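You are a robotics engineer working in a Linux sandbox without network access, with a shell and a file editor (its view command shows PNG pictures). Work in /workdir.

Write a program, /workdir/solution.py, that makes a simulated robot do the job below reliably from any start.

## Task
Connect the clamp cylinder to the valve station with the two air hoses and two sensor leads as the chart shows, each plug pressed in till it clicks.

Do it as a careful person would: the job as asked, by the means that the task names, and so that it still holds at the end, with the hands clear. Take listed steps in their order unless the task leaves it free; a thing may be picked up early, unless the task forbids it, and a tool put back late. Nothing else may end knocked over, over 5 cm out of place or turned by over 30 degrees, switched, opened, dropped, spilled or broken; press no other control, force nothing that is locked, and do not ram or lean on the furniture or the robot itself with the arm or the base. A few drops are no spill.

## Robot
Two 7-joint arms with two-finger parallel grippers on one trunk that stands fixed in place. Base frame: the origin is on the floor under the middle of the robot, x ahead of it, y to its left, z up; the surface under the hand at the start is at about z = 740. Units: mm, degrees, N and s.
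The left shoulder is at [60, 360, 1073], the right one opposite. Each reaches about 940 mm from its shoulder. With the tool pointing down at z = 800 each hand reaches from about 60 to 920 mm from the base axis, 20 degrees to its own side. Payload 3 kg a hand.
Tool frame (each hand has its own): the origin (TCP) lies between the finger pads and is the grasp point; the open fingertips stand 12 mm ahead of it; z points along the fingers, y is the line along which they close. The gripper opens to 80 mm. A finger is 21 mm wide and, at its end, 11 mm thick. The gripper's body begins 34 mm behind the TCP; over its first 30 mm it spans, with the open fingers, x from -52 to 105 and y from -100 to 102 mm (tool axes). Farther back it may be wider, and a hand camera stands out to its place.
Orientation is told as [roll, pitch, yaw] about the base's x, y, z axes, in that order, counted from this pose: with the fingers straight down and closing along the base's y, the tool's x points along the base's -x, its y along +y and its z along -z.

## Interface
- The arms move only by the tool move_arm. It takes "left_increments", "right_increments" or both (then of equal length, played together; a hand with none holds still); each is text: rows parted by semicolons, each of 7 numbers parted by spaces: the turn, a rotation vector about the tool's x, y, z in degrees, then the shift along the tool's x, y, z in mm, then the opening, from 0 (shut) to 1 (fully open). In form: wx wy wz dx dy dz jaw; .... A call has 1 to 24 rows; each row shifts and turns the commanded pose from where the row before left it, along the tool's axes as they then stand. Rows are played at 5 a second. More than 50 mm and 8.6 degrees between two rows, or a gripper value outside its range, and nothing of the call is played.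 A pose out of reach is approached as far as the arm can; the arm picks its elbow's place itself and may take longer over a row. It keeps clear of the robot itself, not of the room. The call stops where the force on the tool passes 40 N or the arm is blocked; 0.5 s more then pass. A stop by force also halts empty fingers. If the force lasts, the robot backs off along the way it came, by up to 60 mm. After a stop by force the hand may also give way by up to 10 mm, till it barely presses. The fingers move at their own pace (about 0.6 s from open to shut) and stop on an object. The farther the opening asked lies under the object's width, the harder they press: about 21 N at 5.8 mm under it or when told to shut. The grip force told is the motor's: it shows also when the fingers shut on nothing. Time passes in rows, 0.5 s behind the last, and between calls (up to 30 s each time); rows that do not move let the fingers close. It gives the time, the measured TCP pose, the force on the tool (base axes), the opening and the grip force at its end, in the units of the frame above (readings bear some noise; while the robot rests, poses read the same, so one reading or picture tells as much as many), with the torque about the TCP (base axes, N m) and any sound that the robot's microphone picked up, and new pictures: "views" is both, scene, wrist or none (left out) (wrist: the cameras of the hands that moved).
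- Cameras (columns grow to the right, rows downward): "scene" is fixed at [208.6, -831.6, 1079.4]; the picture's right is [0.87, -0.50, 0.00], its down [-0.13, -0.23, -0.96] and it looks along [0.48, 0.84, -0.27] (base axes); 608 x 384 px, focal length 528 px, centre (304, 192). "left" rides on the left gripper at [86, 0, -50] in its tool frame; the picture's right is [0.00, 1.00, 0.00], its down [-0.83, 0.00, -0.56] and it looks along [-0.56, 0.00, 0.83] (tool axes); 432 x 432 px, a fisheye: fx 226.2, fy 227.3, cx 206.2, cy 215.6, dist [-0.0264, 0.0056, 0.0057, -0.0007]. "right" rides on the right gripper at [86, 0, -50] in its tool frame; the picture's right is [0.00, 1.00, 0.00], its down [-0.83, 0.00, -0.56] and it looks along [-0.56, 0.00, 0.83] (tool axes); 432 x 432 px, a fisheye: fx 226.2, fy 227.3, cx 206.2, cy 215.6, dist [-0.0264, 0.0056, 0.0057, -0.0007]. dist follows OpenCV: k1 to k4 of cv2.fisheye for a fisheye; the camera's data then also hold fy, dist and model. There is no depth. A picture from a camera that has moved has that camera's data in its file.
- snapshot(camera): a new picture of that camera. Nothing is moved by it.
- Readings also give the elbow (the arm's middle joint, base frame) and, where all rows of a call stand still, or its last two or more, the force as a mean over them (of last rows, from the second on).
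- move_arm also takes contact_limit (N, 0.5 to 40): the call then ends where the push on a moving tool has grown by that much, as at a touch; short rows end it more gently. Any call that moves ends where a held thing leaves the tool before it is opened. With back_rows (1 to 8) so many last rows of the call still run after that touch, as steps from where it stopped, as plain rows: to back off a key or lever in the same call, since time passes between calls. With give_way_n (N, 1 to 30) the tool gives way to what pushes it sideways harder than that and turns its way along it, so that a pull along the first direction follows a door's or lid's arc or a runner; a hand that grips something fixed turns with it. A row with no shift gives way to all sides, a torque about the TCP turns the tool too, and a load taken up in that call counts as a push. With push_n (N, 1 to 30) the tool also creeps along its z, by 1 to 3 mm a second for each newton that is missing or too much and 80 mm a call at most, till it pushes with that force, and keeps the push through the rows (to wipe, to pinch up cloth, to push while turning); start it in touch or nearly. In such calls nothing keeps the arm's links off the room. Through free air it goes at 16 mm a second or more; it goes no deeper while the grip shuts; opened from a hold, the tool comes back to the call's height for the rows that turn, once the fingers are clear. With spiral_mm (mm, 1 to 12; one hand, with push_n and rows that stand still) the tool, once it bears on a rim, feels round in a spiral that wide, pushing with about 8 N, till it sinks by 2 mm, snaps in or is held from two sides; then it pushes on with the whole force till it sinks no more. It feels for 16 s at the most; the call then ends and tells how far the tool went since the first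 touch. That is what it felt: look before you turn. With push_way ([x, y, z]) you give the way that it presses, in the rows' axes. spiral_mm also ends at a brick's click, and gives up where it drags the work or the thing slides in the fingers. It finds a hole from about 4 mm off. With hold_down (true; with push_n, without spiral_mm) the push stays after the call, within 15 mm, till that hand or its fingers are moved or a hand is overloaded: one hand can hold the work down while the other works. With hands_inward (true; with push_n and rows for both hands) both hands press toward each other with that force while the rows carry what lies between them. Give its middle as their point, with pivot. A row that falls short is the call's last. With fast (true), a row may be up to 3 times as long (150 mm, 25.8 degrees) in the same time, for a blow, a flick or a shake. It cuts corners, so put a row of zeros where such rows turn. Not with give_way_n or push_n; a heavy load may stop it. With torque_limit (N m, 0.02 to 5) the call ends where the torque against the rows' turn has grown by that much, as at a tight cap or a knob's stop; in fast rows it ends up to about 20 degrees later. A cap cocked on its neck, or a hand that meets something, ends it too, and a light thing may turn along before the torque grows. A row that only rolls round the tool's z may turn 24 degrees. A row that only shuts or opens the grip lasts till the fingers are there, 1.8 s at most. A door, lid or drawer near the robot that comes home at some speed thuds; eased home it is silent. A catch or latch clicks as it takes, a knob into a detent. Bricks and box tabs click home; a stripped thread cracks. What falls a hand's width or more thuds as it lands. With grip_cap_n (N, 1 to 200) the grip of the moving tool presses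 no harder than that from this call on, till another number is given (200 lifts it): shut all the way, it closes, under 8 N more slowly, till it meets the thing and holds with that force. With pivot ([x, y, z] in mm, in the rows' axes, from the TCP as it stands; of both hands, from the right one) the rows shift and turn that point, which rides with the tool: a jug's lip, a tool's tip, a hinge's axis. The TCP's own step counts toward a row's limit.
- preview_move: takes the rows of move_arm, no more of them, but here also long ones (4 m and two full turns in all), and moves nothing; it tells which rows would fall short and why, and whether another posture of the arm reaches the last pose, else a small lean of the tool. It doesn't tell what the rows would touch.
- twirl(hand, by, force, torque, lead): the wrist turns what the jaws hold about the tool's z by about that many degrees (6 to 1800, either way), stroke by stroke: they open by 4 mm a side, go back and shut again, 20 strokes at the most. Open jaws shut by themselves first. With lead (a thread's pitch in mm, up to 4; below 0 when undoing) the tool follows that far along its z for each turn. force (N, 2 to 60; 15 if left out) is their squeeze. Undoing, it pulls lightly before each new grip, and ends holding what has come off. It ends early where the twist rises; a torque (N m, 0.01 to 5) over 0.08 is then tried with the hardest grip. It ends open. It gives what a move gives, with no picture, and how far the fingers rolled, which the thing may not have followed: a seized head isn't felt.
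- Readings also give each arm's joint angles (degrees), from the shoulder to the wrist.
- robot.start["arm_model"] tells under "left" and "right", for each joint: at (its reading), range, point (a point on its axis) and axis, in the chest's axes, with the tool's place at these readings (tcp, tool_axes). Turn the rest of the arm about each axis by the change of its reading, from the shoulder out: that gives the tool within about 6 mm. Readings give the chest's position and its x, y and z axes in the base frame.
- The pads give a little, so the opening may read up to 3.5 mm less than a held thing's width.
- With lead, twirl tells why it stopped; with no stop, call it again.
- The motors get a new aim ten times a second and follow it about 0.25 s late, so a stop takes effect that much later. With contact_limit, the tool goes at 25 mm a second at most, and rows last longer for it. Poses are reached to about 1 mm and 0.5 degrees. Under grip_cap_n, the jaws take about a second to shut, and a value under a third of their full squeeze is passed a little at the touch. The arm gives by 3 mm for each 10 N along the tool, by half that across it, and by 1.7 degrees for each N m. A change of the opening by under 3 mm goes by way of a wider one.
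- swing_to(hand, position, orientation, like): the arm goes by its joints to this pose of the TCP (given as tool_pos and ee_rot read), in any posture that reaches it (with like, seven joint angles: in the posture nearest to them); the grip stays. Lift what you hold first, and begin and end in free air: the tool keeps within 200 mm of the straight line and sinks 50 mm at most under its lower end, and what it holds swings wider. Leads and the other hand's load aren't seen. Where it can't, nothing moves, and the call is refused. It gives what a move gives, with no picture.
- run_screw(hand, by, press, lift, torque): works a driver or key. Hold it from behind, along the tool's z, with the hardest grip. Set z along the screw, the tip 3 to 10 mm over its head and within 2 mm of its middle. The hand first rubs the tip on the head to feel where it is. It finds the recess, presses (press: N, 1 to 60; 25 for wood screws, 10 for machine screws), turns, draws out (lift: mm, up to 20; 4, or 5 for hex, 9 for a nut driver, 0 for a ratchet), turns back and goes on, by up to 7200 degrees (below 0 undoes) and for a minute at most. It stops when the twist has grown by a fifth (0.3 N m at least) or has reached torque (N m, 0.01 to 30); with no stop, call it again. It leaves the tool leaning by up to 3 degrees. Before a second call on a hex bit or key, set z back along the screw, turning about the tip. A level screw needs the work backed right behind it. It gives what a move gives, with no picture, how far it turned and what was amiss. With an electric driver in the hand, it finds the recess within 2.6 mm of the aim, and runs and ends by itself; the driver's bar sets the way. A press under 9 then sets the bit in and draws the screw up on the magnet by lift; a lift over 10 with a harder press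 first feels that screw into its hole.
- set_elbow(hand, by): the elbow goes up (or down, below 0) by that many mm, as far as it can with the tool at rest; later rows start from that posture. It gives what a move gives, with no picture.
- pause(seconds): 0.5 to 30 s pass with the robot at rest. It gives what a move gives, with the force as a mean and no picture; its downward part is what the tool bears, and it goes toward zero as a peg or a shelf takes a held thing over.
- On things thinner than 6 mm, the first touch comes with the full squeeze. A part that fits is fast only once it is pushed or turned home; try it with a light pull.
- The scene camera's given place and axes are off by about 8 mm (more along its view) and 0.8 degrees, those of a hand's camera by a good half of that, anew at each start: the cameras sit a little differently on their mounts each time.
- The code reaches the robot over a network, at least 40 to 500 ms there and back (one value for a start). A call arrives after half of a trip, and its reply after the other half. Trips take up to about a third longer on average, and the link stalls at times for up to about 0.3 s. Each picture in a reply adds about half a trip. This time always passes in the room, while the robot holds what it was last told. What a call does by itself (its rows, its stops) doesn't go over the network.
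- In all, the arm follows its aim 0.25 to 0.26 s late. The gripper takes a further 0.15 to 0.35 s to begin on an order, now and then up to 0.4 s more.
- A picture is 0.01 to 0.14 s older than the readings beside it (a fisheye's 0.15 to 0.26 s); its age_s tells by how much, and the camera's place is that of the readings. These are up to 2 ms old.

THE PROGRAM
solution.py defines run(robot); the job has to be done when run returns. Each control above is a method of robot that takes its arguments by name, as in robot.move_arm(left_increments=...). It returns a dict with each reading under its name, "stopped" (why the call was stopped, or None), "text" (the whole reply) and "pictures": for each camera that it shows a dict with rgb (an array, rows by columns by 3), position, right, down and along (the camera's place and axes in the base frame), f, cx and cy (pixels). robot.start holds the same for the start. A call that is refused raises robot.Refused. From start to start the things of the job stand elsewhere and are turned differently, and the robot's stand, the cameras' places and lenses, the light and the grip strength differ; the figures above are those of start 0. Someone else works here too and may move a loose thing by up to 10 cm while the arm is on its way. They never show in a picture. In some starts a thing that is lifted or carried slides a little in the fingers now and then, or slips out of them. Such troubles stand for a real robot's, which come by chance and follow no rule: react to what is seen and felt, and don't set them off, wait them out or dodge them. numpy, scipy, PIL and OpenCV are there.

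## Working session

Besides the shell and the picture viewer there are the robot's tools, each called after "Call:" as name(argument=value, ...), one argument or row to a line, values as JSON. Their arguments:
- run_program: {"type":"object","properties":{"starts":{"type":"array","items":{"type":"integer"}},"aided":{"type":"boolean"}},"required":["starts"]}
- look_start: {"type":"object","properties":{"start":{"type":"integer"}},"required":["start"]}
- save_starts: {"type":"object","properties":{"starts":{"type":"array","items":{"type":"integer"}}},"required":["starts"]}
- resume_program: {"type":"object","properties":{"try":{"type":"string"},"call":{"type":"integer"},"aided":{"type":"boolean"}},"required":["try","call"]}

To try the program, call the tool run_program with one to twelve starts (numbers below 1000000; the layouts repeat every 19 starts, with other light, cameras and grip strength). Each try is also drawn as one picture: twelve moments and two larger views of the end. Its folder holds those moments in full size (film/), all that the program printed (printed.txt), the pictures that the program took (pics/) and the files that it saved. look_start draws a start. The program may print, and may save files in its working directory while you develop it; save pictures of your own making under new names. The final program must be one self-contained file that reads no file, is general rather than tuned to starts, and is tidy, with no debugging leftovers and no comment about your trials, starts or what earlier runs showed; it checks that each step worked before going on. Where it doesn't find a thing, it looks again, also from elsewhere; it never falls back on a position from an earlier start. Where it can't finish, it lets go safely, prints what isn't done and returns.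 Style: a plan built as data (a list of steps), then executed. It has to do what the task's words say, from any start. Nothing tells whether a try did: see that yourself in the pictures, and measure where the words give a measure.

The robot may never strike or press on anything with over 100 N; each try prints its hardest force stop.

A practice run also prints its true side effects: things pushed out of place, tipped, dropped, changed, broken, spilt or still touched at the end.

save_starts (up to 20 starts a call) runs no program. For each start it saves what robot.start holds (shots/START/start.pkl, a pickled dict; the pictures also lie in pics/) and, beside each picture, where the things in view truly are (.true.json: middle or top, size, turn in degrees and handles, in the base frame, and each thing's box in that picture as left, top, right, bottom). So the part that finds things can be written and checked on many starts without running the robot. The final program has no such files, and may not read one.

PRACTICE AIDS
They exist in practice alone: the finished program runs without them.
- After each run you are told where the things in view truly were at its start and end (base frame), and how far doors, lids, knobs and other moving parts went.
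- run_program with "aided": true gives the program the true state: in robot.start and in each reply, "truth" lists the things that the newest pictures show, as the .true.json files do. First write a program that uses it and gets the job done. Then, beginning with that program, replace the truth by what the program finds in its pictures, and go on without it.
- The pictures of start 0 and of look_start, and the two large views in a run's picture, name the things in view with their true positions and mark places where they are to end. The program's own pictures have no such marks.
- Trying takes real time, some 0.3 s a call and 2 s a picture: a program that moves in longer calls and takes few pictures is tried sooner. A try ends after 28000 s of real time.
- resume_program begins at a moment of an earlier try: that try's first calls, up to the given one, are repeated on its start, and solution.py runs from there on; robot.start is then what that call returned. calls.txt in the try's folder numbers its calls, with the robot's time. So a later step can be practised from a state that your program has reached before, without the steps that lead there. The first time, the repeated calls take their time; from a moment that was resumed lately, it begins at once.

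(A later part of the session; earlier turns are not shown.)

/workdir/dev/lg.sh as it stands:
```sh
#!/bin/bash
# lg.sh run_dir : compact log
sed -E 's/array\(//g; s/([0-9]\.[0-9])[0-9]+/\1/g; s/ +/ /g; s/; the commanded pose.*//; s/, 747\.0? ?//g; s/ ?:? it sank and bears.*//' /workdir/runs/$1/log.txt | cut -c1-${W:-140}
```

```bash
cd /workdir; cat src/h_job.py
```

```text
# ---------------------------------------------------------------- the job

PIN = 12.0
HALF_BODY = 13.5
PLUG_WIDTHS = (11.5, 15.5)
CARRY_HEIGHT = TABLE + 150
LOOKOUTS = ((0, 0, 0), (-70, 110, -40), (50, -70, -50), (30, 150, -90))


@dataclass
class Grip:
    """What a hand holds: where to put it down, and the plug's middle in the tool's axes."""

    colour: str
    rest: Pose
    offset: np.ndarray = None

    @classmethod
    def on(cls, plug, pose):
        return cls(plug.colour, pose, pose.axes.T @ (plug.centre - pose.at) * (1, 0, 1))


class Job:
    def __init__(self, robot):
        self.arms, self.bench = Arms(robot), Bench()
        self.wiring, self.grips, self.tries = {}, {}, dict.fromkeys(COLOURS, 0)
        self.balked, self.missed = [], []  # spots where a pick, or a hold from above, has failed

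    # ---- getting about

    def lookout(self, hand, k=0):
        """A place high in front of the devices from which a hand's camera sees its half of the table."""
        x, y = (self.bench.row - 200, self.bench.middle[1] + 70) if len(self.bench.devices) == 2 else (560, -20)
        dx, dy, dz = LOOKOUTS[k % len(LOOKOUTS)]
        return Pose(np.array([max(x, 500) + dx, y + SIDE[hand] * (240 + dy), TABLE + 290 + dz]), 0.0, -6.0)

    def in_front(self, pose):
        """The same pose at carrying height or above, and well in front of the devices."""
        spare = self.bench.row - 130 - pose.at[0] if self.wiring else 0.0
        return pose.raised(CARRY_HEIGHT).moved(min(0.0, spare) * AHEAD)

    def waiting_pose(self, hand, y):
        return Pose(np.array([self.bench.row - 130, y, CARRY_HEIGHT]), -SIDE[hand] * 65.0)

    def way_to(self, hand, goal):
        """Up, across and down again, clear of what lies on the table and of the connected lines."""
        start = self.arms.pose(hand)
        way = [start.raised(TABLE + 80), self.in_front(start), self.in_front(goal).raised(TABLE + 170)]
        return way + [replace(way[-1], at=at_height(way[-1].at, goal.at[2])), goal]

    def make_way(self, hand, goal):
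        """Take an empty hand up and far enough aside for the other one to work at `goal`."""
        now, aside = self.arms.pose(hand), self.lookout(hand)
        aside.at[1] = SIDE[hand] * max(SIDE[hand] * aside.at[1], SIDE[hand] * goal.at[1] + 420)
        if hand not in self.grips and (SIDE[hand] * (now.at[1] - aside.at[1]) < -30 or now.at[2] < TABLE + 190):
            self.arms.go({hand: self.way_to(hand, aside)})

    def travel(self, hand, goal, opening=80.0):
        """Take an empty hand somewhere."""
        self.make_way(OTHER[hand], goal)
        self.arms.opening[hand] = opening
        self.arms.go({hand: self.way_to(hand, goal)})

    def withdraw(self, k=0):
        """Both hands to their lookouts."""
        self.arms.opening = dict.fromkeys(SIDE, 80.0)
        self.arms.go({hand: self.way_to(hand, self.lookout(hand, k)) for hand in SIDE})

    def retreat(self, hand):
        """Take an empty hand out of the work and up to a lookout, with its arm unwound."""
        pose = self.arms.pose(hand)
        clear = self.in_front(pose).raised(TABLE + 180)
        if pose.lean > 20:
            way = [pose.moved(25 * (UP - AHEAD)), replace(pose.moved(60 * UP - 90 * AHEAD), lean=25.0),
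                   replace(clear.moved(50 * SIDE[hand] * LEFT), lean=10.0)]
        else:
            way = [pose.raised(TABLE + 80), clear]
        with suppress(Trouble):
            self.arms.go({hand: way}, step=20)
        for k in (0, 1, 3):
            with suppress(Trouble):
                return self.arms.swing(hand, self.lookout(hand, k))
            log('SWING FAILED', hand, k, self.arms.pose(hand))  #dev
        self.arms.go({hand: self.way_to(hand, self.lookout(hand))})

    # ---- looking

    def find_devices(self, attempt):
        self.withdraw(attempt)
        views = self.arms.look(*SIDE)
        found = {hand: find_device(views, names) for hand, names in SOCKETS.items()}
        if None in found.values():
            raise Trouble("the valve station and the cylinder are not both in view")
        self.bench.devices = found

    def measure_sockets(self, hand, attempt):
        """Close views from four sides tell both the sockets' places and how the camera sits on the hand."""
        device = self.bench.devices[hand]
        if attempt:
            self.withdraw(attempt)
            device = find_device(self.arms.look(*SIDE), SOCKETS[hand]) or device
        bearing = angle_of(device.centre - (60, 360 * SIDE[hand], 0))
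        pictures = []
        for lean, twist, offset in ((10, -75, (15, 0, 75)), (10, 75, (15, 0, 75)), (5, 0, (25, 0, 95)), (25, 0, (20, 0, 110))):
            axes = Pose(device.centre, bearing, lean).axes @ turn(UP, (twist + bearing) * (1 - 0.15 * attempt))
            roll, pitch, yaw = Rotation.from_matrix(axes * [-1, 1, -1]).as_euler("xyz", degrees=True)
            pose = Pose(device.centre + offset, yaw, -pitch, roll)
            while not in_reach(hand, pose) and pose.at[0] > device.centre[0] - 60:
                pose = pose.moved(-10 * AHEAD)
            if pictures:
                self.arms.go({hand: [pose]})
            else:
                self.travel(hand, pose)
            pictures.append(self.arms.look(hand)[0].picture)
        fit = calibrate(pictures, device)
        if fit is None:
            raise Trouble("the sockets do not show clearly")
        self.bench.devices[hand], self.arms.fix[hand] = fit
        log(hand, fit[0].centre, fit[0].yaw, fit[1][3:])  #dev

    def read_chart(self, attempt):
        hand = "right" if attempt % 2 == 0 else "left"
        lens = at_height(self.bench.middle + (-90, (0, 0, 80, -80)[attempt % 4], 0), TABLE + 300)
        pose = Pose(lens, 0.0, 34.0)
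        self.travel(hand, pose.moved(-pose.axes @ LENS))
        self.wiring = read_wiring(self.arms.look(hand)[0], self.bench.middle) or {}
        if not self.wiring:
            raise Trouble("the chart cannot be read")

    def survey(self, k=0):
        self.withdraw(k)
        near, far = 290.0, self.bench.row + 110
        grid = Grid(((near + far) / 2, self.bench.middle[1] + 60, TABLE + RADIUS), ((far - near) / 2, 560), 1.0)
        return Top(self.arms.look(*SIDE), grid, self.bench)

    def close_look(self, hand, point):
        return Top(self.arms.look(hand), Grid(at_height(point, TABLE + RADIUS), (80, 80), 0.5), self.bench)

    # ---- one line

    def socket(self, colour, hand):
        return self.bench.devices[hand].socket(self.wiring[colour][hand])

    def span(self, colour):
        return distance(self.socket(colour, "left"), self.socket(colour, "right"))

    def length(self, colour):
        return self.span(colour) + SLACK

    def open_ends(self, colour):
        return [hand for hand in SIDE if self.wiring[colour][hand] not in self.bench.seated]

    def next_line(self, waiting, lookout):
        """A line on which no other lies; rather one that is begun, a hose, and one whose plugs lie free."""
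        top = self.survey(lookout)
        plugs = {colour: top.plugs(colour)[:len(self.open_ends(colour))] for colour in waiting}
        paths = {colour: top.trace(plugs[colour]) for colour in waiting}
        costs = {c: 4 * len(self.open_ends(c)) - 3 * (self.wiring[c]["left"] in AIR) + 10 * (self.tries[c] // 5)
                 + 4 * (len(self.open_ends(c)) - len(plugs[c])) for c in waiting}
        for a, b in itertools.permutations(waiting, 2):
            costs[a] += 10 * (top.hidden(a, paths[a], paths[b]) > max(3.0, top.hidden(b, paths[b], paths[a])))
            costs[a] += any(top.area(top.layers[b], plug.centre, plug.yaw, 9, 23, 10) > CROWDED for plug in plugs[a])
        log('costs', costs); dump(top, 'sort', sum(plugs.values(), []))  #dev
        return min(sorted(waiting, key=self.span), key=costs.get)

    def find_plugs(self, colour, first):
        """The loose plugs of a line, each under the hand that is to plug it in.

        For a plug that stays hidden, the last spot at which its line shows stands in, with a score of 0.
        """
        hands = self.open_ends(colour)
        for k in range(first, first + len(LOOKOUTS) + 1):
            top = self.survey(k)
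            plugs = sorted(top.plugs(colour), key=lambda plug: -plug.score - min(len(top.follow(plug)), 30) / 100)[:len(hands)]
            log('plugs', colour, [(p.centre[:2].round(), round(p.yaw), round(p.score, 2)) for p in plugs]); dump(top, colour, plugs)  #dev
            if len(plugs) == len(hands):
                break
        if first and len(hands) == 2 and len(plugs) == 1 and len(path := top.follow(plugs[0])) > 30:
            plugs.append(Plug(colour, path[-1], angle_of(path[-1] - path[-5])))
        if len(plugs) < len(hands):
            raise OutOfReach(f"a {colour} plug is not to be seen")
        return top, dict(zip(hands, sorted(plugs, key=lambda plug: -plug.centre[1])))

    def lies_well(self, hand, plug, top):
        log('lies', hand, pick_crowding(top, plug), can_pick(self.bench, hand, plug))  #dev
        return (plug.score and can_pick(self.bench, hand, plug) and pick_crowding(top, plug) < CROWDED
                and all(distance(plug.centre, spot) > 15 for spot in self.balked))

    def lay_ready(self, colour, first):
        """Shift a line's loose plugs till each can be picked up by its hand; returns them."""
        for _ in range(7):
            top, plugs = self.find_plugs(colour, first)
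            awkward = [hand for hand, plug in plugs.items() if not self.lies_well(hand, plug, top)]
            if len(plugs) == 2 and plugs["left"].centre[1] - plugs["right"].centre[1] < 300:
                awkward.append(min(SIDE, key=lambda hand: SIDE[hand] * (plugs[hand].centre[1] - self.bench.middle[1])))
            if not awkward:
                return plugs
            self.shift(max(awkward, key=lambda hand: plugs[hand].centre[0]), plugs, top)
        raise OutOfReach(f"the {colour} plugs cannot be laid ready")

    def connect(self, attempt):
        """Take both ends of the next line to their sockets. A lost end is drawn back by the other one."""
        waiting = [colour for colour in COLOURS if self.open_ends(colour)]
        if not waiting:
            return
        colour = self.next_line(waiting, attempt // 2)
        ends = self.open_ends(colour)
        self.tries[colour] += 1
        if attempt == 0:
            self.balked, self.missed = [], []
        try:
            plugs = self.lay_ready(colour, attempt // 2)
        except OutOfReach:
            self.check_sockets(0)
            if len(ends) == 1 and self.open_ends(colour) == ends:
                self.unplug(OTHER[ends[0]], colour)
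            raise
        for hand, plug in plugs.items():
            self.pick(hand, plug)
        for hand in plugs:
            self.present(hand)
            self.insert(hand)

    def seen_again(self, hand, plug):
        """The plug as the hand's camera sees it from close by; it must not have been moved meanwhile."""
        top = self.close_look(hand, plug.centre)
        near = min(top.plugs(plug.colour), key=lambda other: distance(other.centre, plug.centre), default=None)
        log('close', hand, near and (near.centre, round(near.yaw), round(near.score, 2)))  #dev
        if near is None or distance(near.centre, plug.centre) > 35 or abs(wrap(near.yaw - plug.yaw)) > 35:
            raise Trouble(f"the {plug.colour} plug is no longer where it was")
        return top, near

    def grasp(self, hand, pose, press, widths):
        """Come down onto a pose by feel, `press` mm further if nothing stops the hand, and shut the fingers."""
        if not (self.arms.feel(hand, pose.moved(45 * UP), 5.0, 8.0) or self.arms.feel(hand, pose.moved(10 * UP), 5.0, 8.0)):
            self.arms.feel(hand, pose.moved(-press * UP), 2.0)
        short = self.arms.pose(hand).at[2] - pose.at[2]
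        width = self.arms.jaw(hand, 0.0) if short < 4.5 else 0.0
        log('grasp', hand, short, width)  #dev
        if not widths[0] < width < widths[1]:
            raise Trouble(f"the {hand} hand did not get hold")

    def plan_shift(self, owner, plugs, top):
        """A plug, a hold on it and a goal for it: the one that lies badly, or else the other one, to hoist it by."""
        for hand in sorted(plugs, key=lambda hand: hand != owner):
            plug, length = plugs[hand], self.length(plugs[hand].colour)
            far_end = plugs.get(OTHER[hand], self.socket(plug.colour, OTHER[hand]))
            if hand != owner:
                far_end = hoist_spot(self.bench, hand, far_end.centre)
                length += 100  # a loose line is laid out straighter than one with a seated end
            for hold in holds_from_above(self.bench, top, plug, self.missed)[:6]:
                goal = better_place(self.bench, top, hand, plug, hold, far_end, length, self.balked)
                if goal is not None:
                    return plug, hold, goal
        raise OutOfReach(f"there is no way to shift the {plugs[owner].colour} plug")

    def shift(self, owner, plugs, top):
        """Move a plug that lies badly to a spot where its hand can pick it up."""
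        self.balked.append(plugs[owner].centre)
        plug, hold, goal = self.plan_shift(owner, plugs, top)
        log('shift', hold.hand, plug is plugs[owner], hold.back, hold.pose.roll, round(hold.cost), plug.centre, round(plug.yaw), '->', goal.centre, round(goal.yaw))  #dev
        hand, pose, by_other_end = hold.hand, hold.pose, plug is not plugs[owner]
        spot = at_height(pose.at, TABLE + RADIUS)
        self.missed.append(spot)
        self.travel(hand, hover_pose(pose), hold.opening)
        if hold.back:
            pose = pose.moved(self.close_look(hand, spot).line_offset(plug.colour, spot, pose.yaw))
            self.grasp(hand, pose, 4.0, (1.0, 8.0))
        else:
            near = self.seen_again(hand, plug)[1]
            pose, plug = replace(carried(pose, plug, near), roll=pose.roll), near
            self.grasp(hand, pose, 0.0, (10.0, 20.0))
        self.missed.pop()
        rest = carried(pose, plug, goal)
        self.grips[hand] = Grip(plug.colour, rest)
        self.make_way(OTHER[hand], rest)
        self.drag(hand, [pose.moved(LIFT * UP), pose.moved(LIFT * UP + min(0.0, self.bench.row - 110 - spot[0]) * AHEAD)])
        if by_other_end:
            self.hoist(hand, hoist_spot(self.bench, OTHER[owner], plugs[owner].centre), self.length(plug.colour) - hold.back)
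        self.drag(hand, [rest.moved(LIFT * UP), rest.moved(12 * UP)])
        self.put_down(hand)

    def drag(self, hand, way):
        """Move the end of a line that may catch on something; a pull of a few newtons ends the move."""
        self.arms.go({hand: way}, step=16, spin=5, contact_limit=7.0)

    def hoist(self, hand, spot, length):
        """Lift a line over a spot till its far end swings clear, and then carry it out toward where it is to lie."""
        rest = replace(self.grips[hand].rest, lean=0.0)
        peak = replace(rest, at=spot + length * UP)
        while not in_reach(hand, peak) and peak.at[2] > CARRY_HEIGHT + 50:
            peak = peak.toward(rest, 0.05)
        self.make_way(OTHER[hand], peak)
        self.drag(hand, [replace(self.in_front(self.arms.pose(hand)), lean=0.0), peak, rest.moved(0.4 * length * UP)])

    def put_down(self, hand):
        """Lower what the hand holds till it touches the table, and let go."""
        self.arms.feel(hand, self.grips[hand].rest.moved(-3 * UP), 3.0)
        self.let_go(hand, self.arms.width(hand) + 10)

    def let_go(self, hand, opening):
        self.arms.jaw(hand, opening)
        self.grips.pop(hand, None)
        self.retreat(hand)

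    def pick(self, hand, plug):
        """Take a plug off the table and hold it up, out of the other hand's way."""
        self.balked.append(plug.centre)
        self.travel(hand, hover_pose(pick_pose(plug)), PLUG_JAW)
        top, plug = self.seen_again(hand, plug)
        if pick_crowding(top, plug) > 3 * CROWDED or not can_pick(self.bench, hand, plug, 2.0):
            raise Trouble(f"the {plug.colour} plug does not lie free")
        self.grasp(hand, pick_pose(plug), 6.0, PLUG_WIDTHS)
        self.balked.pop()
        pose = self.arms.pose(hand)
        self.grips[hand] = Grip.on(plug, pose)
        spy(self, hand, 'picked')  #dev
        lifted = Pose(pose.at + 75 * UP + 25 * heading(pose.yaw), pose.yaw)
        self.arms.go({hand: [pose.moved(20 * UP), lifted]}, step=14, spin=6)
        self.check_hold(hand)

    def check_hold(self, hand):
        if self.arms.width(hand) < 10:
            raise Trouble(f"the plug has slipped from the {hand} hand")

    def seat_pose(self, hand, grip):
        """Where a hand is when the plug in its grip sits in its socket."""
        pose = Pose(self.socket(grip.colour, hand) + HALF_BODY * UP, self.bench.devices[hand].yaw, TILT)
        return pose.moved(-pose.axes @ grip.offset)

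    def present(self, hand):
        """Bring a held plug, pin down, in front of its socket; the hand with the line's other end goes along."""
        other = OTHER[hand]
        ready = self.seat_pose(hand, self.grips[hand]).moved(-70 * AHEAD).raised(CARRY_HEIGHT)
        goals = {hand: self.waiting_pose(hand, ready.at[1])}
        self.make_way(other, ready)
        if other in self.grips:
            goals[other] = self.waiting_pose(other, ready.at[1] + SIDE[other] * max(260.0, self.span(self.grips[other].colour)))
        self.arms.go({each: [self.in_front(self.arms.pose(each))] for each in goals}, step=20)
        self.arms.go({each: [goal] for each, goal in goals.items()}, step=20, spin=6)
        self.arms.tuck_elbow(hand)
        self.arms.go({hand: [ready]}, step=20, spin=6)
        log('ready', hand, np.round(self.arms.state[hand + '_joint angles']))  #dev
        for each in goals:
            self.check_hold(each)

    def insert(self, hand):
        """Bring the plug in over its socket from the front, press it home and let go."""
        grip = self.grips[hand]
        seat = self.seat_pose(hand, grip)
        over = seat.moved((PIN + 12) * UP)
        for spiral in (4, 8):
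            self.arms.go({hand: [over.moved(20 * UP - 60 * AHEAD), over.moved(-25 * AHEAD)]}, step=16)
            spy(self, hand, 'front')  #dev
            self.arms.feel(hand, over, 4.0, 8.0)
            self.check_hold(hand)
            clicks = self.arms.clicks
            self.arms.feel(hand, seat.moved(4 * UP), 1.5)
            log('contact', hand, self.arms.pose(hand).at - seat.at)  #dev
            if self.press(hand, seat, clicks, {"push_n": 14, "spiral_mm": spiral}, {"push_n": 20}, {"push_n": 28}):
                self.bench.seated[self.wiring[grip.colour][hand]] = grip.colour
                return self.let_go(hand, 24.0)
            self.draw_out(hand, seat)
        raise Trouble(f"the {grip.colour} plug does not click into {self.wiring[grip.colour][hand]}")

    def press(self, hand, seat, clicks, *pushes):
        """Press the held plug down, harder each time, till a new click is heard; tells whether it was."""
        for push in pushes:
            miss = self.arms.pose(hand).at - seat.at
            if self.arms.clicks > clicks or self.arms.width(hand) < 10 or miss[2] < -7 or np.hypot(*miss[:2]) > 7:
                break
            self.arms.play({hand: [STILL] * 10}, push_way=(self.arms.pose(hand).axes.T @ -UP).tolist(), **push)
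            log('push', push['push_n'], self.arms.pose(hand).at - seat.at, self.arms.clicks - clicks, self.arms.state[hand + '_force'], self.arms.width(hand), str(self.arms.state['stopped'])[29:80])  #dev
        return self.arms.clicks > clicks

    def draw_out(self, hand, seat):
        """Lift the held plug straight off its socket and take it to the front."""
        self.check_hold(hand)
        self.arms.go({hand: [self.arms.pose(hand).raised(seat.at[2] + PIN + 8)]}, step=2.5)
        self.arms.go({hand: [seat.moved(45 * UP - 50 * AHEAD)]}, step=12)

    def take_standing(self, hand, colour):
        """Take hold of a plug that stands in its socket; it may later be laid down far out on the hand's side."""
        spot = np.array([max(self.bench.row - 260, 430), self.bench.middle[1] + 40 + SIDE[hand] * 420, TABLE + RADIUS])
        plug = Plug(colour, spot, SIDE[hand] * 110)
        grip = Grip.on(plug, pick_pose(plug))
        seat = self.seat_pose(hand, grip)
        self.travel(hand, self.waiting_pose(hand, seat.at[1]), 26.0)
        self.arms.tuck_elbow(hand)
        self.arms.go({hand: [seat.moved(60 * UP - 90 * AHEAD), seat.moved(25 * (UP - AHEAD))]}, step=16, spin=6)
        self.arms.feel(hand, seat.moved(1.5 * UP), 2.0)
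        if not PLUG_WIDTHS[0] < self.arms.jaw(hand, 0.0) < PLUG_WIDTHS[1]:
            raise Trouble(f"the {hand} hand did not get hold")
        log('standing', hand, colour, self.arms.pose(hand).at - seat.at, self.arms.width(hand))  #dev
        return grip, seat

    def unplug(self, hand, colour):
        grip, seat = self.take_standing(hand, colour)
        self.grips[hand] = grip
        del self.bench.seated[self.wiring[colour][hand]]
        self.draw_out(hand, seat)
        self.hoist(hand, hoist_spot(self.bench, hand, self.socket(colour, OTHER[hand])), self.length(colour))
        self.lay_down()

    def press_again(self, hand, colour):
        """Press home a plug that seems to stand in its socket but may not have latched."""
        with suppress(Trouble):
            seat = self.take_standing(hand, colour)[1]
            self.press(hand, seat, self.arms.clicks, {"push_n": 14}, {"push_n": 22})
            self.bench.seated[self.wiring[colour][hand]] = colour
        self.let_go(hand, 24.0)

    def check_sockets(self, attempt):
        """Look at all sockets from the front, a second time where a plug is missed, and note what stands in them."""
        for hand, device in self.bench.devices.items():
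            shares = dict.fromkeys(COLOURS, 0.0)
            for dx, dy, dz in ((-170, 0, 170), (-150, 40, 130)):
                if min(shares.values()) < 0.3:
                    self.travel(hand, Pose(device.centre + (dx, SIDE[hand] * (dy + 15 * attempt), dz), 0.0, 8.0))
                    view, = self.arms.look(hand)
                    shares = {c: max(shares[c], standing_share(view, device, self.wiring[c][hand], c)) for c in COLOURS}
            for colour, share in shares.items():
                if hand in self.open_ends(colour):
                    if share > 0.6:
                        self.press_again(hand, colour)
                elif share < 0.3:
                    del self.bench.seated[self.wiring[colour][hand]]
                elif self.arms.jolted:
                    self.press_again(hand, colour)
        self.arms.jolted = False

    # ---- putting things right

    def resting_pose(self, hand):
        """Where a held plug can go back on the table: where it was taken, or within reach of its seated end."""
        grip = self.grips[hand]
        if grip.offset is None or OTHER[hand] in self.open_ends(grip.colour):
            return grip.rest
        reach = self.length(grip.colour) - 110
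        yaw = SIDE[hand] * (90 + math.degrees(math.asin(190 / reach)))
        return pick_pose(Plug(grip.colour, self.socket(grip.colour, OTHER[hand]) + reach * heading(yaw), yaw))

    def lay_down(self):
        """Take the empty hands out of the way, and what the others hold back to the table."""
        self.arms.call("pause", seconds=1.0)
        self.grips = {hand: grip for hand, grip in self.grips.items() if self.arms.width(hand) > 1}
        for hand in SIDE:
            if hand not in self.grips:
                self.let_go(hand, self.arms.opening[hand] or max(self.arms.width(hand) + 8, LINE_JAW))
        for hand, grip in self.grips.items():
            grip.rest = self.resting_pose(hand)
        if self.grips:
            self.arms.go({hand: [replace(self.in_front(self.arms.pose(hand)), lean=0.0)] for hand in self.grips}, step=20, spin=6)
            self.arms.go({hand: [replace(grip.rest, lean=0.0).moved(70 * UP + 20 * heading(grip.rest.yaw))]
                          for hand, grip in self.grips.items()}, step=20, spin=6)
        for hand, grip in list(self.grips.items()):
            self.arms.go({hand: [grip.rest.moved(20 * UP)]}, step=14, spin=6)
            self.put_down(hand)

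    def recover(self):
        """Leave both hands empty and clear; what cannot be taken back is let down where it is."""
        for _ in range(3):
            with suppress(Trouble):
                return self.lay_down()
            log('LAY DOWN FAILED', self.arms.state['stopped'])  #dev
            for hand in self.grips:
                with suppress(Trouble):
                    self.arms.swing(hand, replace(self.in_front(self.arms.pose(hand)), lean=0.0))
        for hand, grip in list(self.grips.items()):
            pose = self.arms.pose(hand)
            grip.rest = replace(pose, at=at_height(pose.at, TABLE + 16))
            with suppress(Trouble):
                self.put_down(hand)

    def undone(self):
        if not self.wiring:
            return ["all four lines"]
        return [f"{colour} plug into {self.wiring[colour][hand]}" for colour in COLOURS for hand in self.open_ends(colour)]


# ---------------------------------------------------------------- the plan

@dataclass
class Step:
    title: str
    action: object
    arguments: tuple = ()
    attempts: int = 4
    vital: bool = False


def make_plan(job):
    """Whatever the first round over the lines has left open, the second one takes up again."""
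    preparation = [
        Step("find the valve station and the cylinder", job.find_devices, vital=True),
        Step("measure the valve station's sockets", job.measure_sockets, ("left",), vital=True),
        Step("measure the cylinder's sockets", job.measure_sockets, ("right",), vital=True),
        Step("read the chart", job.read_chart, vital=True),
    ]
    lines = [Step(f"connect line {place + 1}", job.connect, attempts=6) for place in range(len(COLOURS))]
    check = [Step("check the sockets", job.check_sockets, attempts=2)]
    return preparation + 2 * (lines + check) + [Step("take the hands away", job.withdraw)]


def execute(job, plan):
    """Carry out the steps in turn, each with a few attempts; without a vital one there is no going on."""
    for step in plan:
        for attempt in range(step.attempts):
            try:
                log('=====', step.title, attempt, job.arms.state['time_s'])  #dev
                step.action(*step.arguments, attempt)
                break
            except Exception as trouble:  # whatever went wrong, the hands have to be freed safely
                print(f"{step.title}: {str(trouble).split(';')[0]}")
                log('TROUBLE', job.arms.state['time_s'], str(trouble) if isinstance(trouble, Trouble) else __import__('traceback').format_exc())  #dev
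                job.recover()
        else:
            if step.vital:
                return


def run(robot):
    job = Job(robot)
    execute(job, make_plan(job))
    undone = job.undone()
    print("Not done: " + ", ".join(undone) if undone else "All eight plugs have clicked in.")
```

```bash
cd /workdir; cat src/d_device.py src/g_room.py src/f_chart.py
```

```text
# ---------------------------------------------------------------- valve station and cylinder

SOCKET_HEIGHT = 50.0
PITCH = 50.0
SOCKETS = {"left": ("A", "B", "X1", "X2"), "right": ("P1", "S1", "S2", "P2")}
AIR = ("A", "B", "P1", "P2")


class Device:
    """The valve station or the cylinder: a row of four upright sockets."""

    def __init__(self, names, centre, yaw=0.0):
        self.names, self.centre, self.yaw = names, np.array(centre, float), yaw

    def socket(self, name):
        return self.centre + heading(self.yaw + 90) * PITCH * (1.5 - self.names.index(name))

    def axes(self):
        return turn(UP, self.yaw)

    def boxes(self, margin=0.0, seated=()):
        """What stands above the base plate, about the middle of the row."""
        boxes = [((-20, -90, -SOCKET_HEIGHT), (20, 90, -12)), ((-10, -85, -12), (10, 85, 0))]
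        if self.names == SOCKETS["left"]:
            boxes.append(((20, 12, -SOCKET_HEIGHT), (43, 88, -3)))
        else:
            boxes.append(((-14, -143, -SOCKET_HEIGHT + 6), (14, -90, -14)))
        for name in set(seated) & set(self.names):
            y = PITCH * (1.5 - self.names.index(name))
            boxes.append(((-7, y - 7, 0), (7, y + 7, 38)))
        return [(np.array(low) - margin, np.array(high) + margin) for low, high in boxes]

    def arches(self, margin, seated):
        """The wall that the connected lines form above the row, out to the farthest seated plug."""
        ys = [PITCH * (1.5 - k) for k, name in enumerate(self.names) if name in seated]
        if not ys:
            return []
        ys.append(-150 if self.names == SOCKETS["left"] else 150)
        return [(np.array([-8, min(ys) - 7, 0]) - margin, np.array([8, max(ys) + 7, 165]) + margin)]

    def on_plate(self, points, margin=0.0):
        q = (points - self.centre) @ self.axes()
        return (abs(q[..., 0] + 1.5) < 43 + margin) & (abs(q[..., 1]) < 105 + margin)


def find_device(views, names):
    """A device's rough place, from the two teal rings of its air sockets, or None."""
    grid = Grid((730, -50, TABLE + SOCKET_HEIGHT), (220, 520), 1.5)
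    points, teal = grid.points(), np.zeros(grid.shape, np.float32)
    for view in views:
        rgb = view.sample(points) + np.float32(2)
        ratio = rgb / mat_colour(rgb, view.shows(points))
        miss = np.linalg.norm(np.diff(np.log(ratio), axis=-1) - (0.39, 0.27), axis=-1)
        teal = np.maximum(teal, ramp(miss, 0.2, 0.1) * (ratio[..., 1] > 0.4))
    teal = cv2.GaussianBlur(teal.astype(np.float32), (0, 0), 3.5)
    best, found = 0.15, None
    for yaw in sorted(range(-12, 13, 3), key=abs):
        offsets = [Device(names, np.zeros(3), yaw).socket(name)[:2] / grid.step for name in names if name in AIR]
        score = np.minimum(*(np.roll(teal, -offset.round().astype(int), (0, 1)) for offset in offsets))
        if score.max() > 1.1 * best:
            best, found = score.max(), Device(names, grid.point(np.unravel_index(score.argmax(), score.shape)), yaw)
    return found


def find_hole(view, guess, air, reach):
    """The pixel of a socket's hole within `reach` mm of `guess`, or None."""
    grid = Grid(guess, (reach + 8, reach + 8), 0.25)
    patch = view.sample(grid.points()).astype(np.float32)
    r = np.hypot(*(np.indices((57, 57)) - 28)) * grid.step
    if air:
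        image, model = patch[..., 2] - patch[..., 0], 1.0 * (r > 3.6)
    else:
        image, model = patch.mean(-1), 1.0 * (r > 4.0) + 0.8 * (abs(r - 4.6) < 0.5)
    model = cv2.GaussianBlur(model.astype(np.float32), (0, 0), 2.5)
    score = cv2.matchTemplate(image, model, cv2.TM_CCOEFF_NORMED, mask=(r < 7).astype(np.float32))
    score = np.nan_to_num(score, posinf=0.0, neginf=0.0)
    i, j = np.unravel_index(score.argmax(), score.shape)
    if score[i, j] < 0.8 or not (0 < i < score.shape[0] - 1 and 0 < j < score.shape[1] - 1):
        return None
    cell = [k + 28 + 0.5 * (a - c) / (a - 2 * b + c - 1e-9)
            for k, (a, b, c) in ((i, score[i - 1:i + 2, j]), (j, score[i, j - 1:j + 2]))]
    return view.pixel(grid.point(cell))


def calibrate(pictures, device):
    """The device's place and the camera's mount error, fitted to close pictures of the sockets, or None."""
    spread = np.array([0.009] * 3 + [7.0] * 3 + [30.0, 30.0, 1.0, 5.0])
    prior = np.array([0.0] * 6 + [*device.centre, device.yaw])
    x = prior

    def errors(x, seen):
        views = [View(p, x[:6]) for p in pictures]
        model = Device(device.names, x[6:9], x[9])
        return np.array([views[i].pixel(model.socket(name)) - pixel for i, name, pixel in seen]).reshape(-1, 2)

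    for reach in (14, 4):
        model, seen = Device(device.names, x[6:9], x[9]), []
        for i, picture in enumerate(pictures):
            view = View(picture, x[:6])
            for name in device.names:
                if unit(view.centre - model.socket(name))[2] > 0.55:
                    pixel = find_hole(view, model.socket(name), name in AIR, reach)
                    if pixel is not None:
                        seen.append((i, name, pixel))
        fit = least_squares(lambda x: np.concatenate([errors(x, seen).ravel() / 0.3, (x - prior) / spread]),
                            x, x_scale=spread, loss="soft_l1")
        x = fit.x
    misses = np.linalg.norm(errors(x, seen), axis=1)
    doubt = np.sqrt(np.diag(np.linalg.inv(fit.jac.T @ fit.jac)))
    good = (misses < 1.0).sum() >= 7 and np.median(misses) < 0.7 and doubt[6:8].max() < 0.6
    return (Device(device.names, x[6:9], x[9]), x[:6]) if good else None


# ---------------------------------------------------------------- where a hand can work

TILT = 45.0
PLUG_JAW, LINE_JAW = 21.0, 14.0
FINGERTIP = 12.0
SLACK = 200.0
CROWDED = 22.0
LIFT = 35.0
GRIP_BACK = 5.5  # behind the middle of a plug, so that the fingertips stay clear of the socket


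def box_faces(low, high):
    """Points on the faces of a box."""
    points = np.stack(np.meshgrid(*(np.linspace(a, b, math.ceil((b - a) / 12) + 1) for a, b in zip(low, high))), -1)
    return points[((points == low) | (points == high)).any(-1)]


PALM = np.concatenate([box_faces((-30, -100, -100), (30, 102, -34)), box_faces((-52, -21, -87), (-29, 21, -45)),
                       box_faces((70, -20, -70), (105, 20, -38)), box_faces((-50, -50, -250), (50, 50, -100))])
FINGER = np.concatenate([box_faces((-10.5, 0, -10), (10.5, 11, FINGERTIP)), box_faces((-10.5, 4, -34), (10.5, 24, -10))])


def in_reach(hand, pose):
    """Whether the arm is long enough for a pose, and its last joint turns far enough."""
    fingers = pose.axes[:, 2]
    arm = pose.at - 207 * fingers - np.array([60.0, 360 * SIDE[hand], 1073.0])
    stretch = math.hypot(np.linalg.norm(np.cross(arm, fingers)) - 88, arm @ fingers)
    wrist = SIDE[hand] * (unwound(hand, pose).yaw - angle_of(arm))
    return 230 < stretch < 695 and -195 < wrist < 105


class Bench:
    """The two devices, each under the name of the hand that serves it, and the plugs seated in them."""

    def __init__(self):
        self.devices, self.seated = {}, {}

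    @property
    def middle(self):
        return np.mean([device.centre for device in self.devices.values()], axis=0)

    @property
    def row(self):
        return min(device.centre[0] for device in self.devices.values())

    def on_plate(self, points, margin=0.0):
        return np.any([device.on_plate(points, margin) for device in self.devices.values()], axis=0)

    def has_room(self, pose, opening, margin, spare_lines=True):
        """Whether a hand keeps clear of the devices, the seated plugs, their lines and the chart behind."""
        finger = FINGER + opening / 2 * LEFT
        points = pose.at + np.concatenate([PALM, finger, finger * (1, -1, 1)]) @ pose.axes.T
        for device in self.devices.values():
            q = (points - device.centre) @ device.axes()
            q = q[q[:, 0] > -25 - margin]
            boxes = device.boxes(margin, self.seated) + [((70 - margin, -190, -99), (300, 190, 300))]
            for low, high in boxes + spare_lines * device.arches(margin, self.seated):
                if ((q > low) & (q < high)).all(-1).any():
                    return False
        return True


def pick_pose(plug):
    """The hand leans back over the line, so that it can later hold the plug upright from the front."""
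    return Pose(at_height(plug.centre - GRIP_BACK * heading(plug.yaw), TABLE + 16), plug.yaw - 180, -TILT)


def pick_crowding(top, plug):
    return top.crowding(plug.colour, at_height(pick_pose(plug).at, plug.centre[2]), plug.yaw, RADIUS, PLUG_JAW)


def hover_pose(pose):
    return pose.moved(66 * UP + (40 * heading(pose.yaw) if pose.lean else 0))


def can_pick(bench, hand, plug, margin=7.0):
    poses = pick_pose(plug), hover_pose(pick_pose(plug))
    return (abs(wrap(plug.yaw - 90 * SIDE[hand])) < 115 and not bench.on_plate(plug.centre, 30)
            and all(in_reach(hand, pose) and bench.has_room(pose, PLUG_JAW, margin) for pose in poses))


@dataclass
class Hold:
    """A grip from above on a plug, or on its line `back` mm behind it."""

    hand: str
    pose: Pose
    back: float
    cost: float

    @property
    def opening(self):
        return LINE_JAW if self.back else PLUG_JAW


def holds_from_above(bench, top, plug, missed):
    """The ways to take hold of a plug or its line in order to shift it, best first."""
    path, holds = top.follow(plug), []
    spots = [(0, plug.centre, plug.yaw + 180)] if plug.score else []
    spots += [(20 + 5 * i, path[i], angle_of(path[i + 2] - path[i - 2])) for i in range(4, min(len(path) - 2, 50), 2)]
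    for back, point, along in spots:
        opening, radius, rolls = (LINE_JAW, 2.5, (0, 4)) if back else (PLUG_JAW, RADIUS, (0, 5, 9, 13))
        if back and (bench.on_plate(point, 22) or top.read(top.layers[plug.colour], point) < 0.3):
            continue
        cost = back + 60 * bool(back) + 4 * top.crowding(plug.colour, point, along, radius, opening)
        cost += 120 * sum(distance(point, spot) < 15 for spot in missed)
        for hand, yaw in itertools.product(SIDE, (along, along + 180)):
            for roll in sorted({*rolls, *(-r for r in rolls)}, key=abs):
                depth = max(FINGERTIP + (opening / 2 + 11) * math.sin(math.radians(abs(roll))), 0 if back else 14.5) - RADIUS
                pose = Pose(point, yaw, 0.0, roll)
                pose = pose.moved(-depth * pose.axes[:, 2])
                way_out = [pose] + [pose.moved(LIFT * UP - d * AHEAD) for d in (40, 80) if point[0] > bench.row - 30]
                if in_reach(hand, pose) and all(bench.has_room(p, opening, 2.5, spare_lines=False) for p in way_out):
                    awkward = abs(roll) + 15 * (yaw != along) + 0.2 * max(0.0, SIDE[hand] * (bench.middle[1] + 70 - point[1]))
                    holds.append(Hold(hand, pose, back, cost + awkward + 40 * (not bench.has_room(pose, opening, 0.0))))
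                    break
    return sorted(holds, key=lambda hold: hold.cost)


def carried(pose, plug, goal):
    """Where a hand that holds a plug has to go for the plug to arrive at `goal`."""
    swing = wrap(goal.yaw - plug.yaw)
    return Pose(pose.at + goal.centre - plug.centre + (turn(UP, swing) - np.eye(3)) @ (pose.at - plug.centre), pose.yaw + swing)


def hoist_spot(bench, hand, snag):
    """The spot on the table over which one end of a line is hoisted, to draw its other end off the devices."""
    return np.array([bench.row - 230, snag[1] + SIDE[hand] * 120, TABLE + RADIUS])


def better_place(bench, top, hand, plug, hold, far_end, length, balked):
    """A free spot where `hand` can pick a plug up; `far_end` is the line's other plug, or a spot where that will be."""
    if isinstance(far_end, Plug):
        pivot, taut = far_end.centre, length + 43
        near, far = max(340, distance(pivot, plug.centre) - 60), taut + 60
    else:
        pivot, taut = at_height(far_end, plug.centre[2]), np.inf
        near, far = length - 190, length - 60
    centres = Grid(plug.centre, (300, 300), 10.0).points()
    inland = top.read(cv2.distanceTransform(top.table.astype(np.uint8), cv2.DIST_L2, 3), centres) * top.grid.step
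    clutter, bearing, goals = top.clutter_without(plug), angle_of(plug.centre - pivot), []
    for centre in centres[(inland > 45) & (centres[..., 0] < bench.row - 30)]:
        reach, way = distance(centre, pivot), angle_of(centre - pivot)
        if near <= reach <= far and abs(wrap(way - 90 * SIDE[hand])) < 80 and all(distance(centre, s) > 40 for s in balked):
            cost = distance(centre, plug.centre) + abs(reach - distance(plug.centre, pivot))
            yaw = way + np.clip(0.4 * wrap(way - bearing) + 0.5 * wrap(plug.yaw - bearing), -20, 20)
            goals.append((cost, max(0.0, reach - taut), Plug(plug.colour, centre, yaw)))
    best, least = None, np.inf
    for cost, drag, goal in sorted(goals, key=lambda entry: entry[0]):
        if cost > least:
            break
        cost += top.area(clutter, goal.centre, goal.yaw, 0.5, 27, 24) + 0.15 * top.area(clutter, goal.centre, goal.yaw, 28, 42, 24)
        if drag and cost < least:
            dragged = replace(far_end, centre=far_end.centre - drag * heading(far_end.yaw))
            cost += 80 * (can_pick(bench, OTHER[hand], far_end) and not can_pick(bench, OTHER[hand], dragged, 10))
        pose = carried(hold.pose, plug, goal)
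        if (cost < least and all(can_pick(bench, hand, replace(goal, yaw=goal.yaw + off), 16) for off in (-10, 10))
                and in_reach(hold.hand, pose) and bench.has_room(pose, 30, 5)):
            best, least = goal, cost
    return best


# ---------------------------------------------------------------- chart

# How much of the paper's red, green and blue each ink takes away.
INKS = {"red": (0.35, 0.75, 0.75), "blue": (0.8, 0.65, 0.3), "yellow": (0.2, 0.25, 0.7), "black": (0.75, 0.75, 0.75)}


def read_wiring(view, middle):
    """{colour: {hand: socket}} from the chart that leans back behind `middle`, or None.

    Just under the terminals, a line across the chart meets the eight wires in the order of the sockets.
    """
    slope = turn(LEFT, 30) @ UP
    down, across = (k[..., None] for k in np.mgrid[-260:260:1.0, -400:400:1.0])
    rgb = view.sample(at_height(middle + 170 * AHEAD, TABLE + 130) - down * slope - across * LEFT) + np.float32(2)
    paper = cv2.morphologyEx(cv2.blur(rgb, (3, 3)), cv2.MORPH_CLOSE, np.ones((1, 17), np.uint8))
    ink = 1 - rgb / paper
    inked = (ink.max(-1) > 0.25) & (paper.min(-1) > 0.6 * np.percentile(rgb.min(-1), 92))
    upright = cv2.morphologyEx(inked.astype(np.uint8), cv2.MORPH_OPEN, np.ones((9, 3), np.uint8))
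    colours = (cv2.blur(ink, (9, 5)) @ np.array([unit(INKS[c]) for c in COLOURS]).T).argmax(-1)
    columns, votes = np.arange(rgb.shape[1]), []
    for tilt, row in itertools.product(np.linspace(-0.15, 0.15, 7), range(60, rgb.shape[0] - 60)):
        rows = np.round(row + tilt * (columns - columns.mean())).astype(int)
        edges = np.flatnonzero(np.diff(upright[rows, columns], prepend=0, append=0))
        met = tuple(COLOURS[colours[rows[k], k]] for k in (edges[::2] + edges[1::2]) // 2)
        if sorted(met[:4]) == sorted(met[4:]) == sorted(COLOURS):
            votes.append(met)
    met = max(set(votes), key=votes.count, default=None)
    if votes.count(met) < max(8, 0.8 * len(votes)):
        return None
    wiring = {c: {"left": SOCKETS["left"][met[:4].index(c)], "right": SOCKETS["right"][met[4:].index(c)]} for c in COLOURS}
    return wiring if all((ends["left"] in AIR) == (ends["right"] in AIR) for ends in wiring.values()) else None
```

```bash
cd /workdir; for s in 57 58 61 62 59 60; do echo "#### $s"; grep -E -B3 -A1 'refused|SHORT' runs/020_start$s/log.txt | sed -E 's/array\(//g; s/([0-9]\.[0-9])[0-9]+/\1/g; s/ +/ /g' | cut -c1-420; done
```

```text
#### 57
close right ([ 552.1, -286.9, 747. ]), -90, 1.0)
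grasp right -0.2 13.1
spy right picked true [-1.9, 0.3, 10.8] tilt 91 model [-2.6, 0.0, 10.1] w 13.1
TROUBLE 735.3 a move was refused: it found no way there; nothing moved
===== connect line 3 1 764.9
--
push 14 [1.5, 0.3, -1.4] 0 [2.8, 3.4, 8.7] 12.9 
push 20 [0.8, 0.4, -4.1] 0 [-0.4, 8.0, 19.0] 12.9 
push 28 [0.3, 0.4, -5.2] 0 [-5.6, 9.4, 28.0] 13.0 
SHORT left Pose(at=[754.9, -27.2, 812.3]), yaw=-0.8, lean=44.9, roll=-0.2) Pose(at=[756.1 , -25.1 , 829.2]), yaw=-0.8, lean=46.0, roll=0.1) [9.4, 59.1, 27.0, 80.0, -99.8, 32.5, 100.3]
TROUBLE 1001.4 the left hand fell short of its goal
#### 58
close right ([ 450.6, -176.0, 747. ]), -98, 0.9)
grasp right -0.3 13.2
spy right picked true [-3.6, 0.7, 9.0] tilt 90 model [-2.9, -0.0, 9.6] w 13.2
TROUBLE 420.4 a move was refused: it found no way there; nothing moved
===== connect line 3 1 448.9
#### 61
close right ([ 514.6, -232.3, 747. ]), -98, 1.0)
grasp right -0.1 13.1
spy right picked true [-2.9, 0.1, 9.8] tilt 90 model [-2.8, -0.0, 10.0] w 13.1
TROUBLE 640.6 a move was refused: it found no way there; nothing moved
===== connect line 3 1 673.8
#### 62
close right ([ 534.6, -191.2, 747. ]), -90, 1.0)
grasp right -0.1 12.9
spy right picked true [-2.3, -0.1, 10.4] tilt 90 model [-2.2, -0.0, 10.6] w 12.9
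TROUBLE 498.9 a move was refused: it found no way there; nothing moved
===== connect line 3 1 532.2
--
close left ([495.5, 369.2, 747. ]), 110, 0.6)
grasp left -0.2 13.4
spy left picked true [-2.3, 0.2, 10.1] tilt 91 model [-2.3, 0.0, 10.2] w 13.4
SHORT right Pose(at=[541.5, 28.9, 895.3]), yaw=92.9, lean=-44.6, roll=0.2) Pose(at=[544.3 , 34.4, 822. ]), yaw=np.float64(94.0), lean=-45.0, roll=0.0) [17.6, 55.1, 46.4, 77.4, -58.1, 106.2, -22.4]
TROUBLE 873.5 the right hand fell short of its goal
--
standing left blue [-0.8, -0.2, 1.6] 13.2
push 14 [-1.0, -0.3, 1.5] 0 [-2.5, 0.6, 13.5] 13.2 
push 22 [-0.8, -0.5, 1.2] 0 [-3.3, 2.0, 21.5] 13.3 
SHORT left Pose(at=[636.8, 125. , 910.1]), yaw=0.0, lean=9.2, roll=-0.2) Pose(at=[634.3, 124.8 , 920. ]), yaw=0.5, lean=10.0, roll=-0.5) [85.3, 49.5, -69.1, 113.6, 58.1, 50.4, -12.2]
standing left yellow [0.3, -0.3, -0.5] 13.5
push 14 [0.4, -0.5, -0.6] 0 [-3.4, 0.2, 14.1] 13.5 
push 22 [0.5, -0.5, -0.8] 0 [-1.6, 0.2, 21.4] 13.5 
SHORT left Pose(at=[635.4, 75.3, 908.8]), yaw=-0.4, lean=8.9, roll=0.4) Pose(at=[634.3, 74.8 , 920. ]), yaw=-0.5, lean=10.0, roll=0.2) [86.8, 52.8, -68.6, 108.6, 57.8, 53.1, -6.8]
standing left black [1.2, -0.1, 1.6] 13.1
push 14 [0.8, -0.5, 1.5] 0 [-2.3, 1.2, 14.1] 13.3 
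push 22 [1.0, -0.7, 1.2] 0 [-0.8, 0.7, 21.2] 13.2 
SHORT left Pose(at=[635.9, 25.7, 907.6]), yaw=-0.1, lean=9.5, roll=0.0) Pose(at=[634.3, 24.6 , 920. ]), yaw=-0.3, lean=10.0, roll=-0.2) [88.5, 58.1, -69.7, 103.0, 61.1, 56.6, -2.8]
stands P1 80.0
--
standing right red [1.5, -0.1, 4.0] 13.1
push 14 [1.4, 0.3, 3.7] 0 [-2.4, 1.5, 13.4] 13.0 
push 22 [1.6, 0.4, 3.4] 0 [-3.7, 1.3, 21.8] 13.0 
SHORT right Pose(at=[ 635. , -206.6, 909.6]), yaw=-0.5, lean=9.2, roll=-0.2) Pose(at=[ 634.3, -205.2 , 920. ]), yaw=-0.8, lean=10.0, roll=0.2) [83.0, 48.0, -72.0, 119.6, 60.2, 49.3, -21.4]
standing right blue [0.9, 0.0, 0.4] 13.2
#### 59
contact left [0.7, 1.0, 9.8]
push 14 [0.4, -1.2, 2.0] 0 [-0.5, 0.4, 0.5] 12.9 : it sank and bears again, or is held from two side
push 20 [0.4, -1.0, -2.5] 1 [-3.3, 1.7, 20.3] 12.9 
SHORT left Pose(at=[547.5, 204.4, 893.6]), yaw=-1.5, lean=15.5, roll=1.7) Pose(at=[535.0, 224.3 , 920. ]), yaw=-1.3, lean=10.0, roll=1.6) [18.5, 26.0, 5.3, 108.7, 162.2, -32.8, -144.5]
ready right [97.0, 51.0, -59.0, 123.0, 121.0, 4.0, -60.0]
--
shift left True 90 4 169 [630.9, 29.8, 747.0] -44 -> [520.9, -100.2, 747.0] -86
grasp left -0.0 2.9
TROUBLE 1327.9 stopped in row 13 (left hand): the force on the tool changed by as much as was asked; the commanded pose now lies on the row's line, as far along as the tool got
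SHORT left Pose(at=[525. , -1.5, 882.9]), yaw=-81.1, lean=-0.3, roll=0.6) Pose(at=[516.7, -8.1, 890. ]), yaw=-82.4, lean=0.0, roll=0.5) [12.9, 24.0, 25.6, 118.8, -16.8, 40.3, -31.7]
LAY DOWN FAILED None
--
push 14 [2.8, 0.5, 5.8] 0 [-0.5, -0.2, 1.3] 12.8 ): it sank and bears again, or is held from two sid
push 20 [3.8, 0.0, 5.0] 0 [2.7, 0.4, 21.4] 12.8 
push 28 [4.3, 0.0, 4.5] 0 [5.8, 2.7, 26.4] 12.8 
SHORT right Pose(at=[ 659.6, -155.6, 817.8]), yaw=-0.6, lean=45.5, roll=0.2) Pose(at=[ 660.4 , -155.8 , 830.0]), yaw=-0.8, lean=46.1, roll=0.4) [83.7, 66.6, -56.9, 111.8, 132.1, 13.8, -66.0]
TROUBLE 2965.5 the right hand fell short of its goal
#### 60
contact left [0.5, 0.4, 6.3]
push 14 [-1.3, 0.5, 2.3] 0 [-0.7, 0.2, 0.0] 12.8 : it sank and bears again, or is held from two side
push 20 [-1.4, 0.5, -1.8] 1 [-5.8, 3.5, 19.0] 12.8 
SHORT left Pose(at=[585.4, 124.6, 909.6]), yaw=0.9, lean=9.6, roll=-0.7) Pose(at=[584.5, 125. , 920. ]), yaw=1.1, lean=10.0, roll=-0.7) [81.5, 26.8, -56.2, 126.7, 33.7, 33.2, 3.1]
ready right [84.0, 49.0, -61.0, 123.0, 129.0, 12.0, -78.0]
```

```bash
cd /workdir; W=220 dev/lg.sh 020_start57 | grep -v -E '^(lies|stands)' | sed -n '/connect line 3 0/,$p' | head -90; grep -n -B4 -A3 -i 'refus' runs/020_start57/calls.txt | cut -c1-330
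```

```text
===== connect line 3 0 672.9
costs {'yellow': 18, 'black': 8}
plugs black [([557., 129.]), 94, 0.8), ([ 552., -286.]), -86, 0.8)]
close left ([556.0, 131.2]), 97, 0.8)
grasp left 0.0 13.3
spy left picked true [-1.4, 0.1, 9.8] tilt 90 model [-1.9, -0.0, 10.7] w 13.3
close right ([ 552.1, -286.9]), -90, 1.0)
grasp right -0.2 13.1
spy right picked true [-1.9, 0.3, 10.8] tilt 91 model [-2.6, 0.0, 10.1] w 13.1
TROUBLE 735.3 a move was refused: it found no way there; nothing moved
===== connect line 3 1 764.9
costs {'yellow': 18, 'black': 8}
plugs black [([ 553., -286.]), -90, 0.8), ([557., 129.]), 92, 0.8)]
close left ([556.5, 132.0]), 92, 0.8)
grasp left -0.1 13.2
spy left picked true [-2.2, -0.3, 10.4] tilt 90 model [-2.2, 0.0, 10.4] w 13.2
close right ([ 552.5, -289.1]), -88, 1.0)
grasp right 0.0 13.4
spy right picked true [-2.2, 0.4, 10.5] tilt 90 model [-2.8, -0.0, 9.9] w 13.4
ready left [6.0, 49.0, 39.0, 93.0, -98.0, 43.0, 102.0]
spy left front true [-1.7, -0.1, 10.6] tilt 5 model [-2.2, 0.0, 10.4] w 13.2
contact left [1.1, 0.4, 6.9]
push 14 [-1.0, 0.1, -0.2] 1 [1.2, -0.2, -2.0] 13.3
ready right [72.0, 49.0, -57.0, 116.0, 125.0, 14.0, -81.0]
spy right front true [-2.2, -0.5, 10.8] tilt 1 model [-2.8, -0.0, 9.9] w 13.1
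contact right [0.2, -0.5, 8.8]
push 14 [-0.5, -0.8, -0.4] 1 [-0.5, 1.4, 1.0] 13.1 )
===== connect line 4 0 894.4
costs {'yellow': 8}
plugs yellow [([493., 202.]), 86, 0.9), ([ 605., -295.]), -86, 0.9)]
close left ([491.8, 203.0]), 86, 1.1)
grasp left 0.1 13.4
spy left picked true [-2.4, 0.0, 10.6] tilt 90 model [-2.5, -0.0, 10.6] w 13.4
close right ([ 603.7, -296.6]), -88, 1.1)
grasp right 0.0 13.4
spy right picked true [-0.7, -0.4, 9.2] tilt 92 model [-2.3, 0.0, 10.4] w 13.4
ready left [5.0, 42.0, 32.0, 99.0, -97.0, 36.0, 105.0]
spy left front true [-4.0, 0.1, 14.9] tilt 14 model [-2.5, -0.0, 10.6] w 13.0
contact left [0.1, 0.3, 7.1]
push 14 [1.5, 0.3, -1.4] 0 [2.8, 3.4, 8.7] 12.9 
push 20 [0.8, 0.4, -4.1] 0 [-0.4, 8.0, 19.0] 12.9 
push 28 [0.3, 0.4, -5.2] 0 [-5.6, 9.4, 28.0] 13.0 
SHORT left Pose(at=[754.9, -27.2, 812.3]), yaw=-0.8, lean=44.9, roll=-0.2) Pose(at=[756.1 , -25.1 , 829.2]), yaw=-0.8, lean=46.0, roll=0.1) [9.4, 59.1, 27.0, 80.0, -99.8, 32.5, 100.3]
TROUBLE 1001.4 the left hand fell short of its goal
===== connect line 4 1 1033.2
costs {'yellow': 8}
plugs yellow [([480., 195.]), 78, 1.0), ([ 598., -297.]), -90, 0.9)]
close left ([479.0, 196.0]), 78, 1.1)
grasp left -0.1 13.1
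spy left picked true [-2.0, 0.1, 10.6] tilt 90 model [-2.2, -0.0, 10.4] w 13.1
close right ([ 602.0, -296.9]), -84, 1.1)
grasp right -0.2 13.3
spy right picked true [-2.2, 0.2, 10.1] tilt 91 model [-2.2, 0.0, 10.1] w 13.3
ready left [6.0, 42.0, 32.0, 99.0, -98.0, 36.0, 105.0]
spy left front true [-2.3, 0.0, 10.5] tilt 3 model [-2.2, -0.0, 10.4] w 13.3
contact left [0.5, -0.3, 7.5]
push 14 [-0.1, -0.0, -1.4] 1 [-0.5, 0.9, 0.8] 13.3
ready right [68.0, 47.0, -58.0, 119.0, 129.0, 18.0, -89.0]
spy right front true [-1.4, 0.3, 10.5] tilt 7 model [-2.2, 0.0, 10.1] w 12.9
contact right [-0.3, 0.6, 8.3]
push 14 [0.4, -0.4, -0.5] 1 [0.3, -0.2, -0.2] 13.0 )
===== check the sockets 0 1153.6
===== connect line 1 0 1164.2
===== connect line 2 0 1164.2
===== connect line 3 0 1164.2
===== connect line 4 0 1164.2
===== check the sockets 0 1164.2
===== take the hands away 0 1175.0
```

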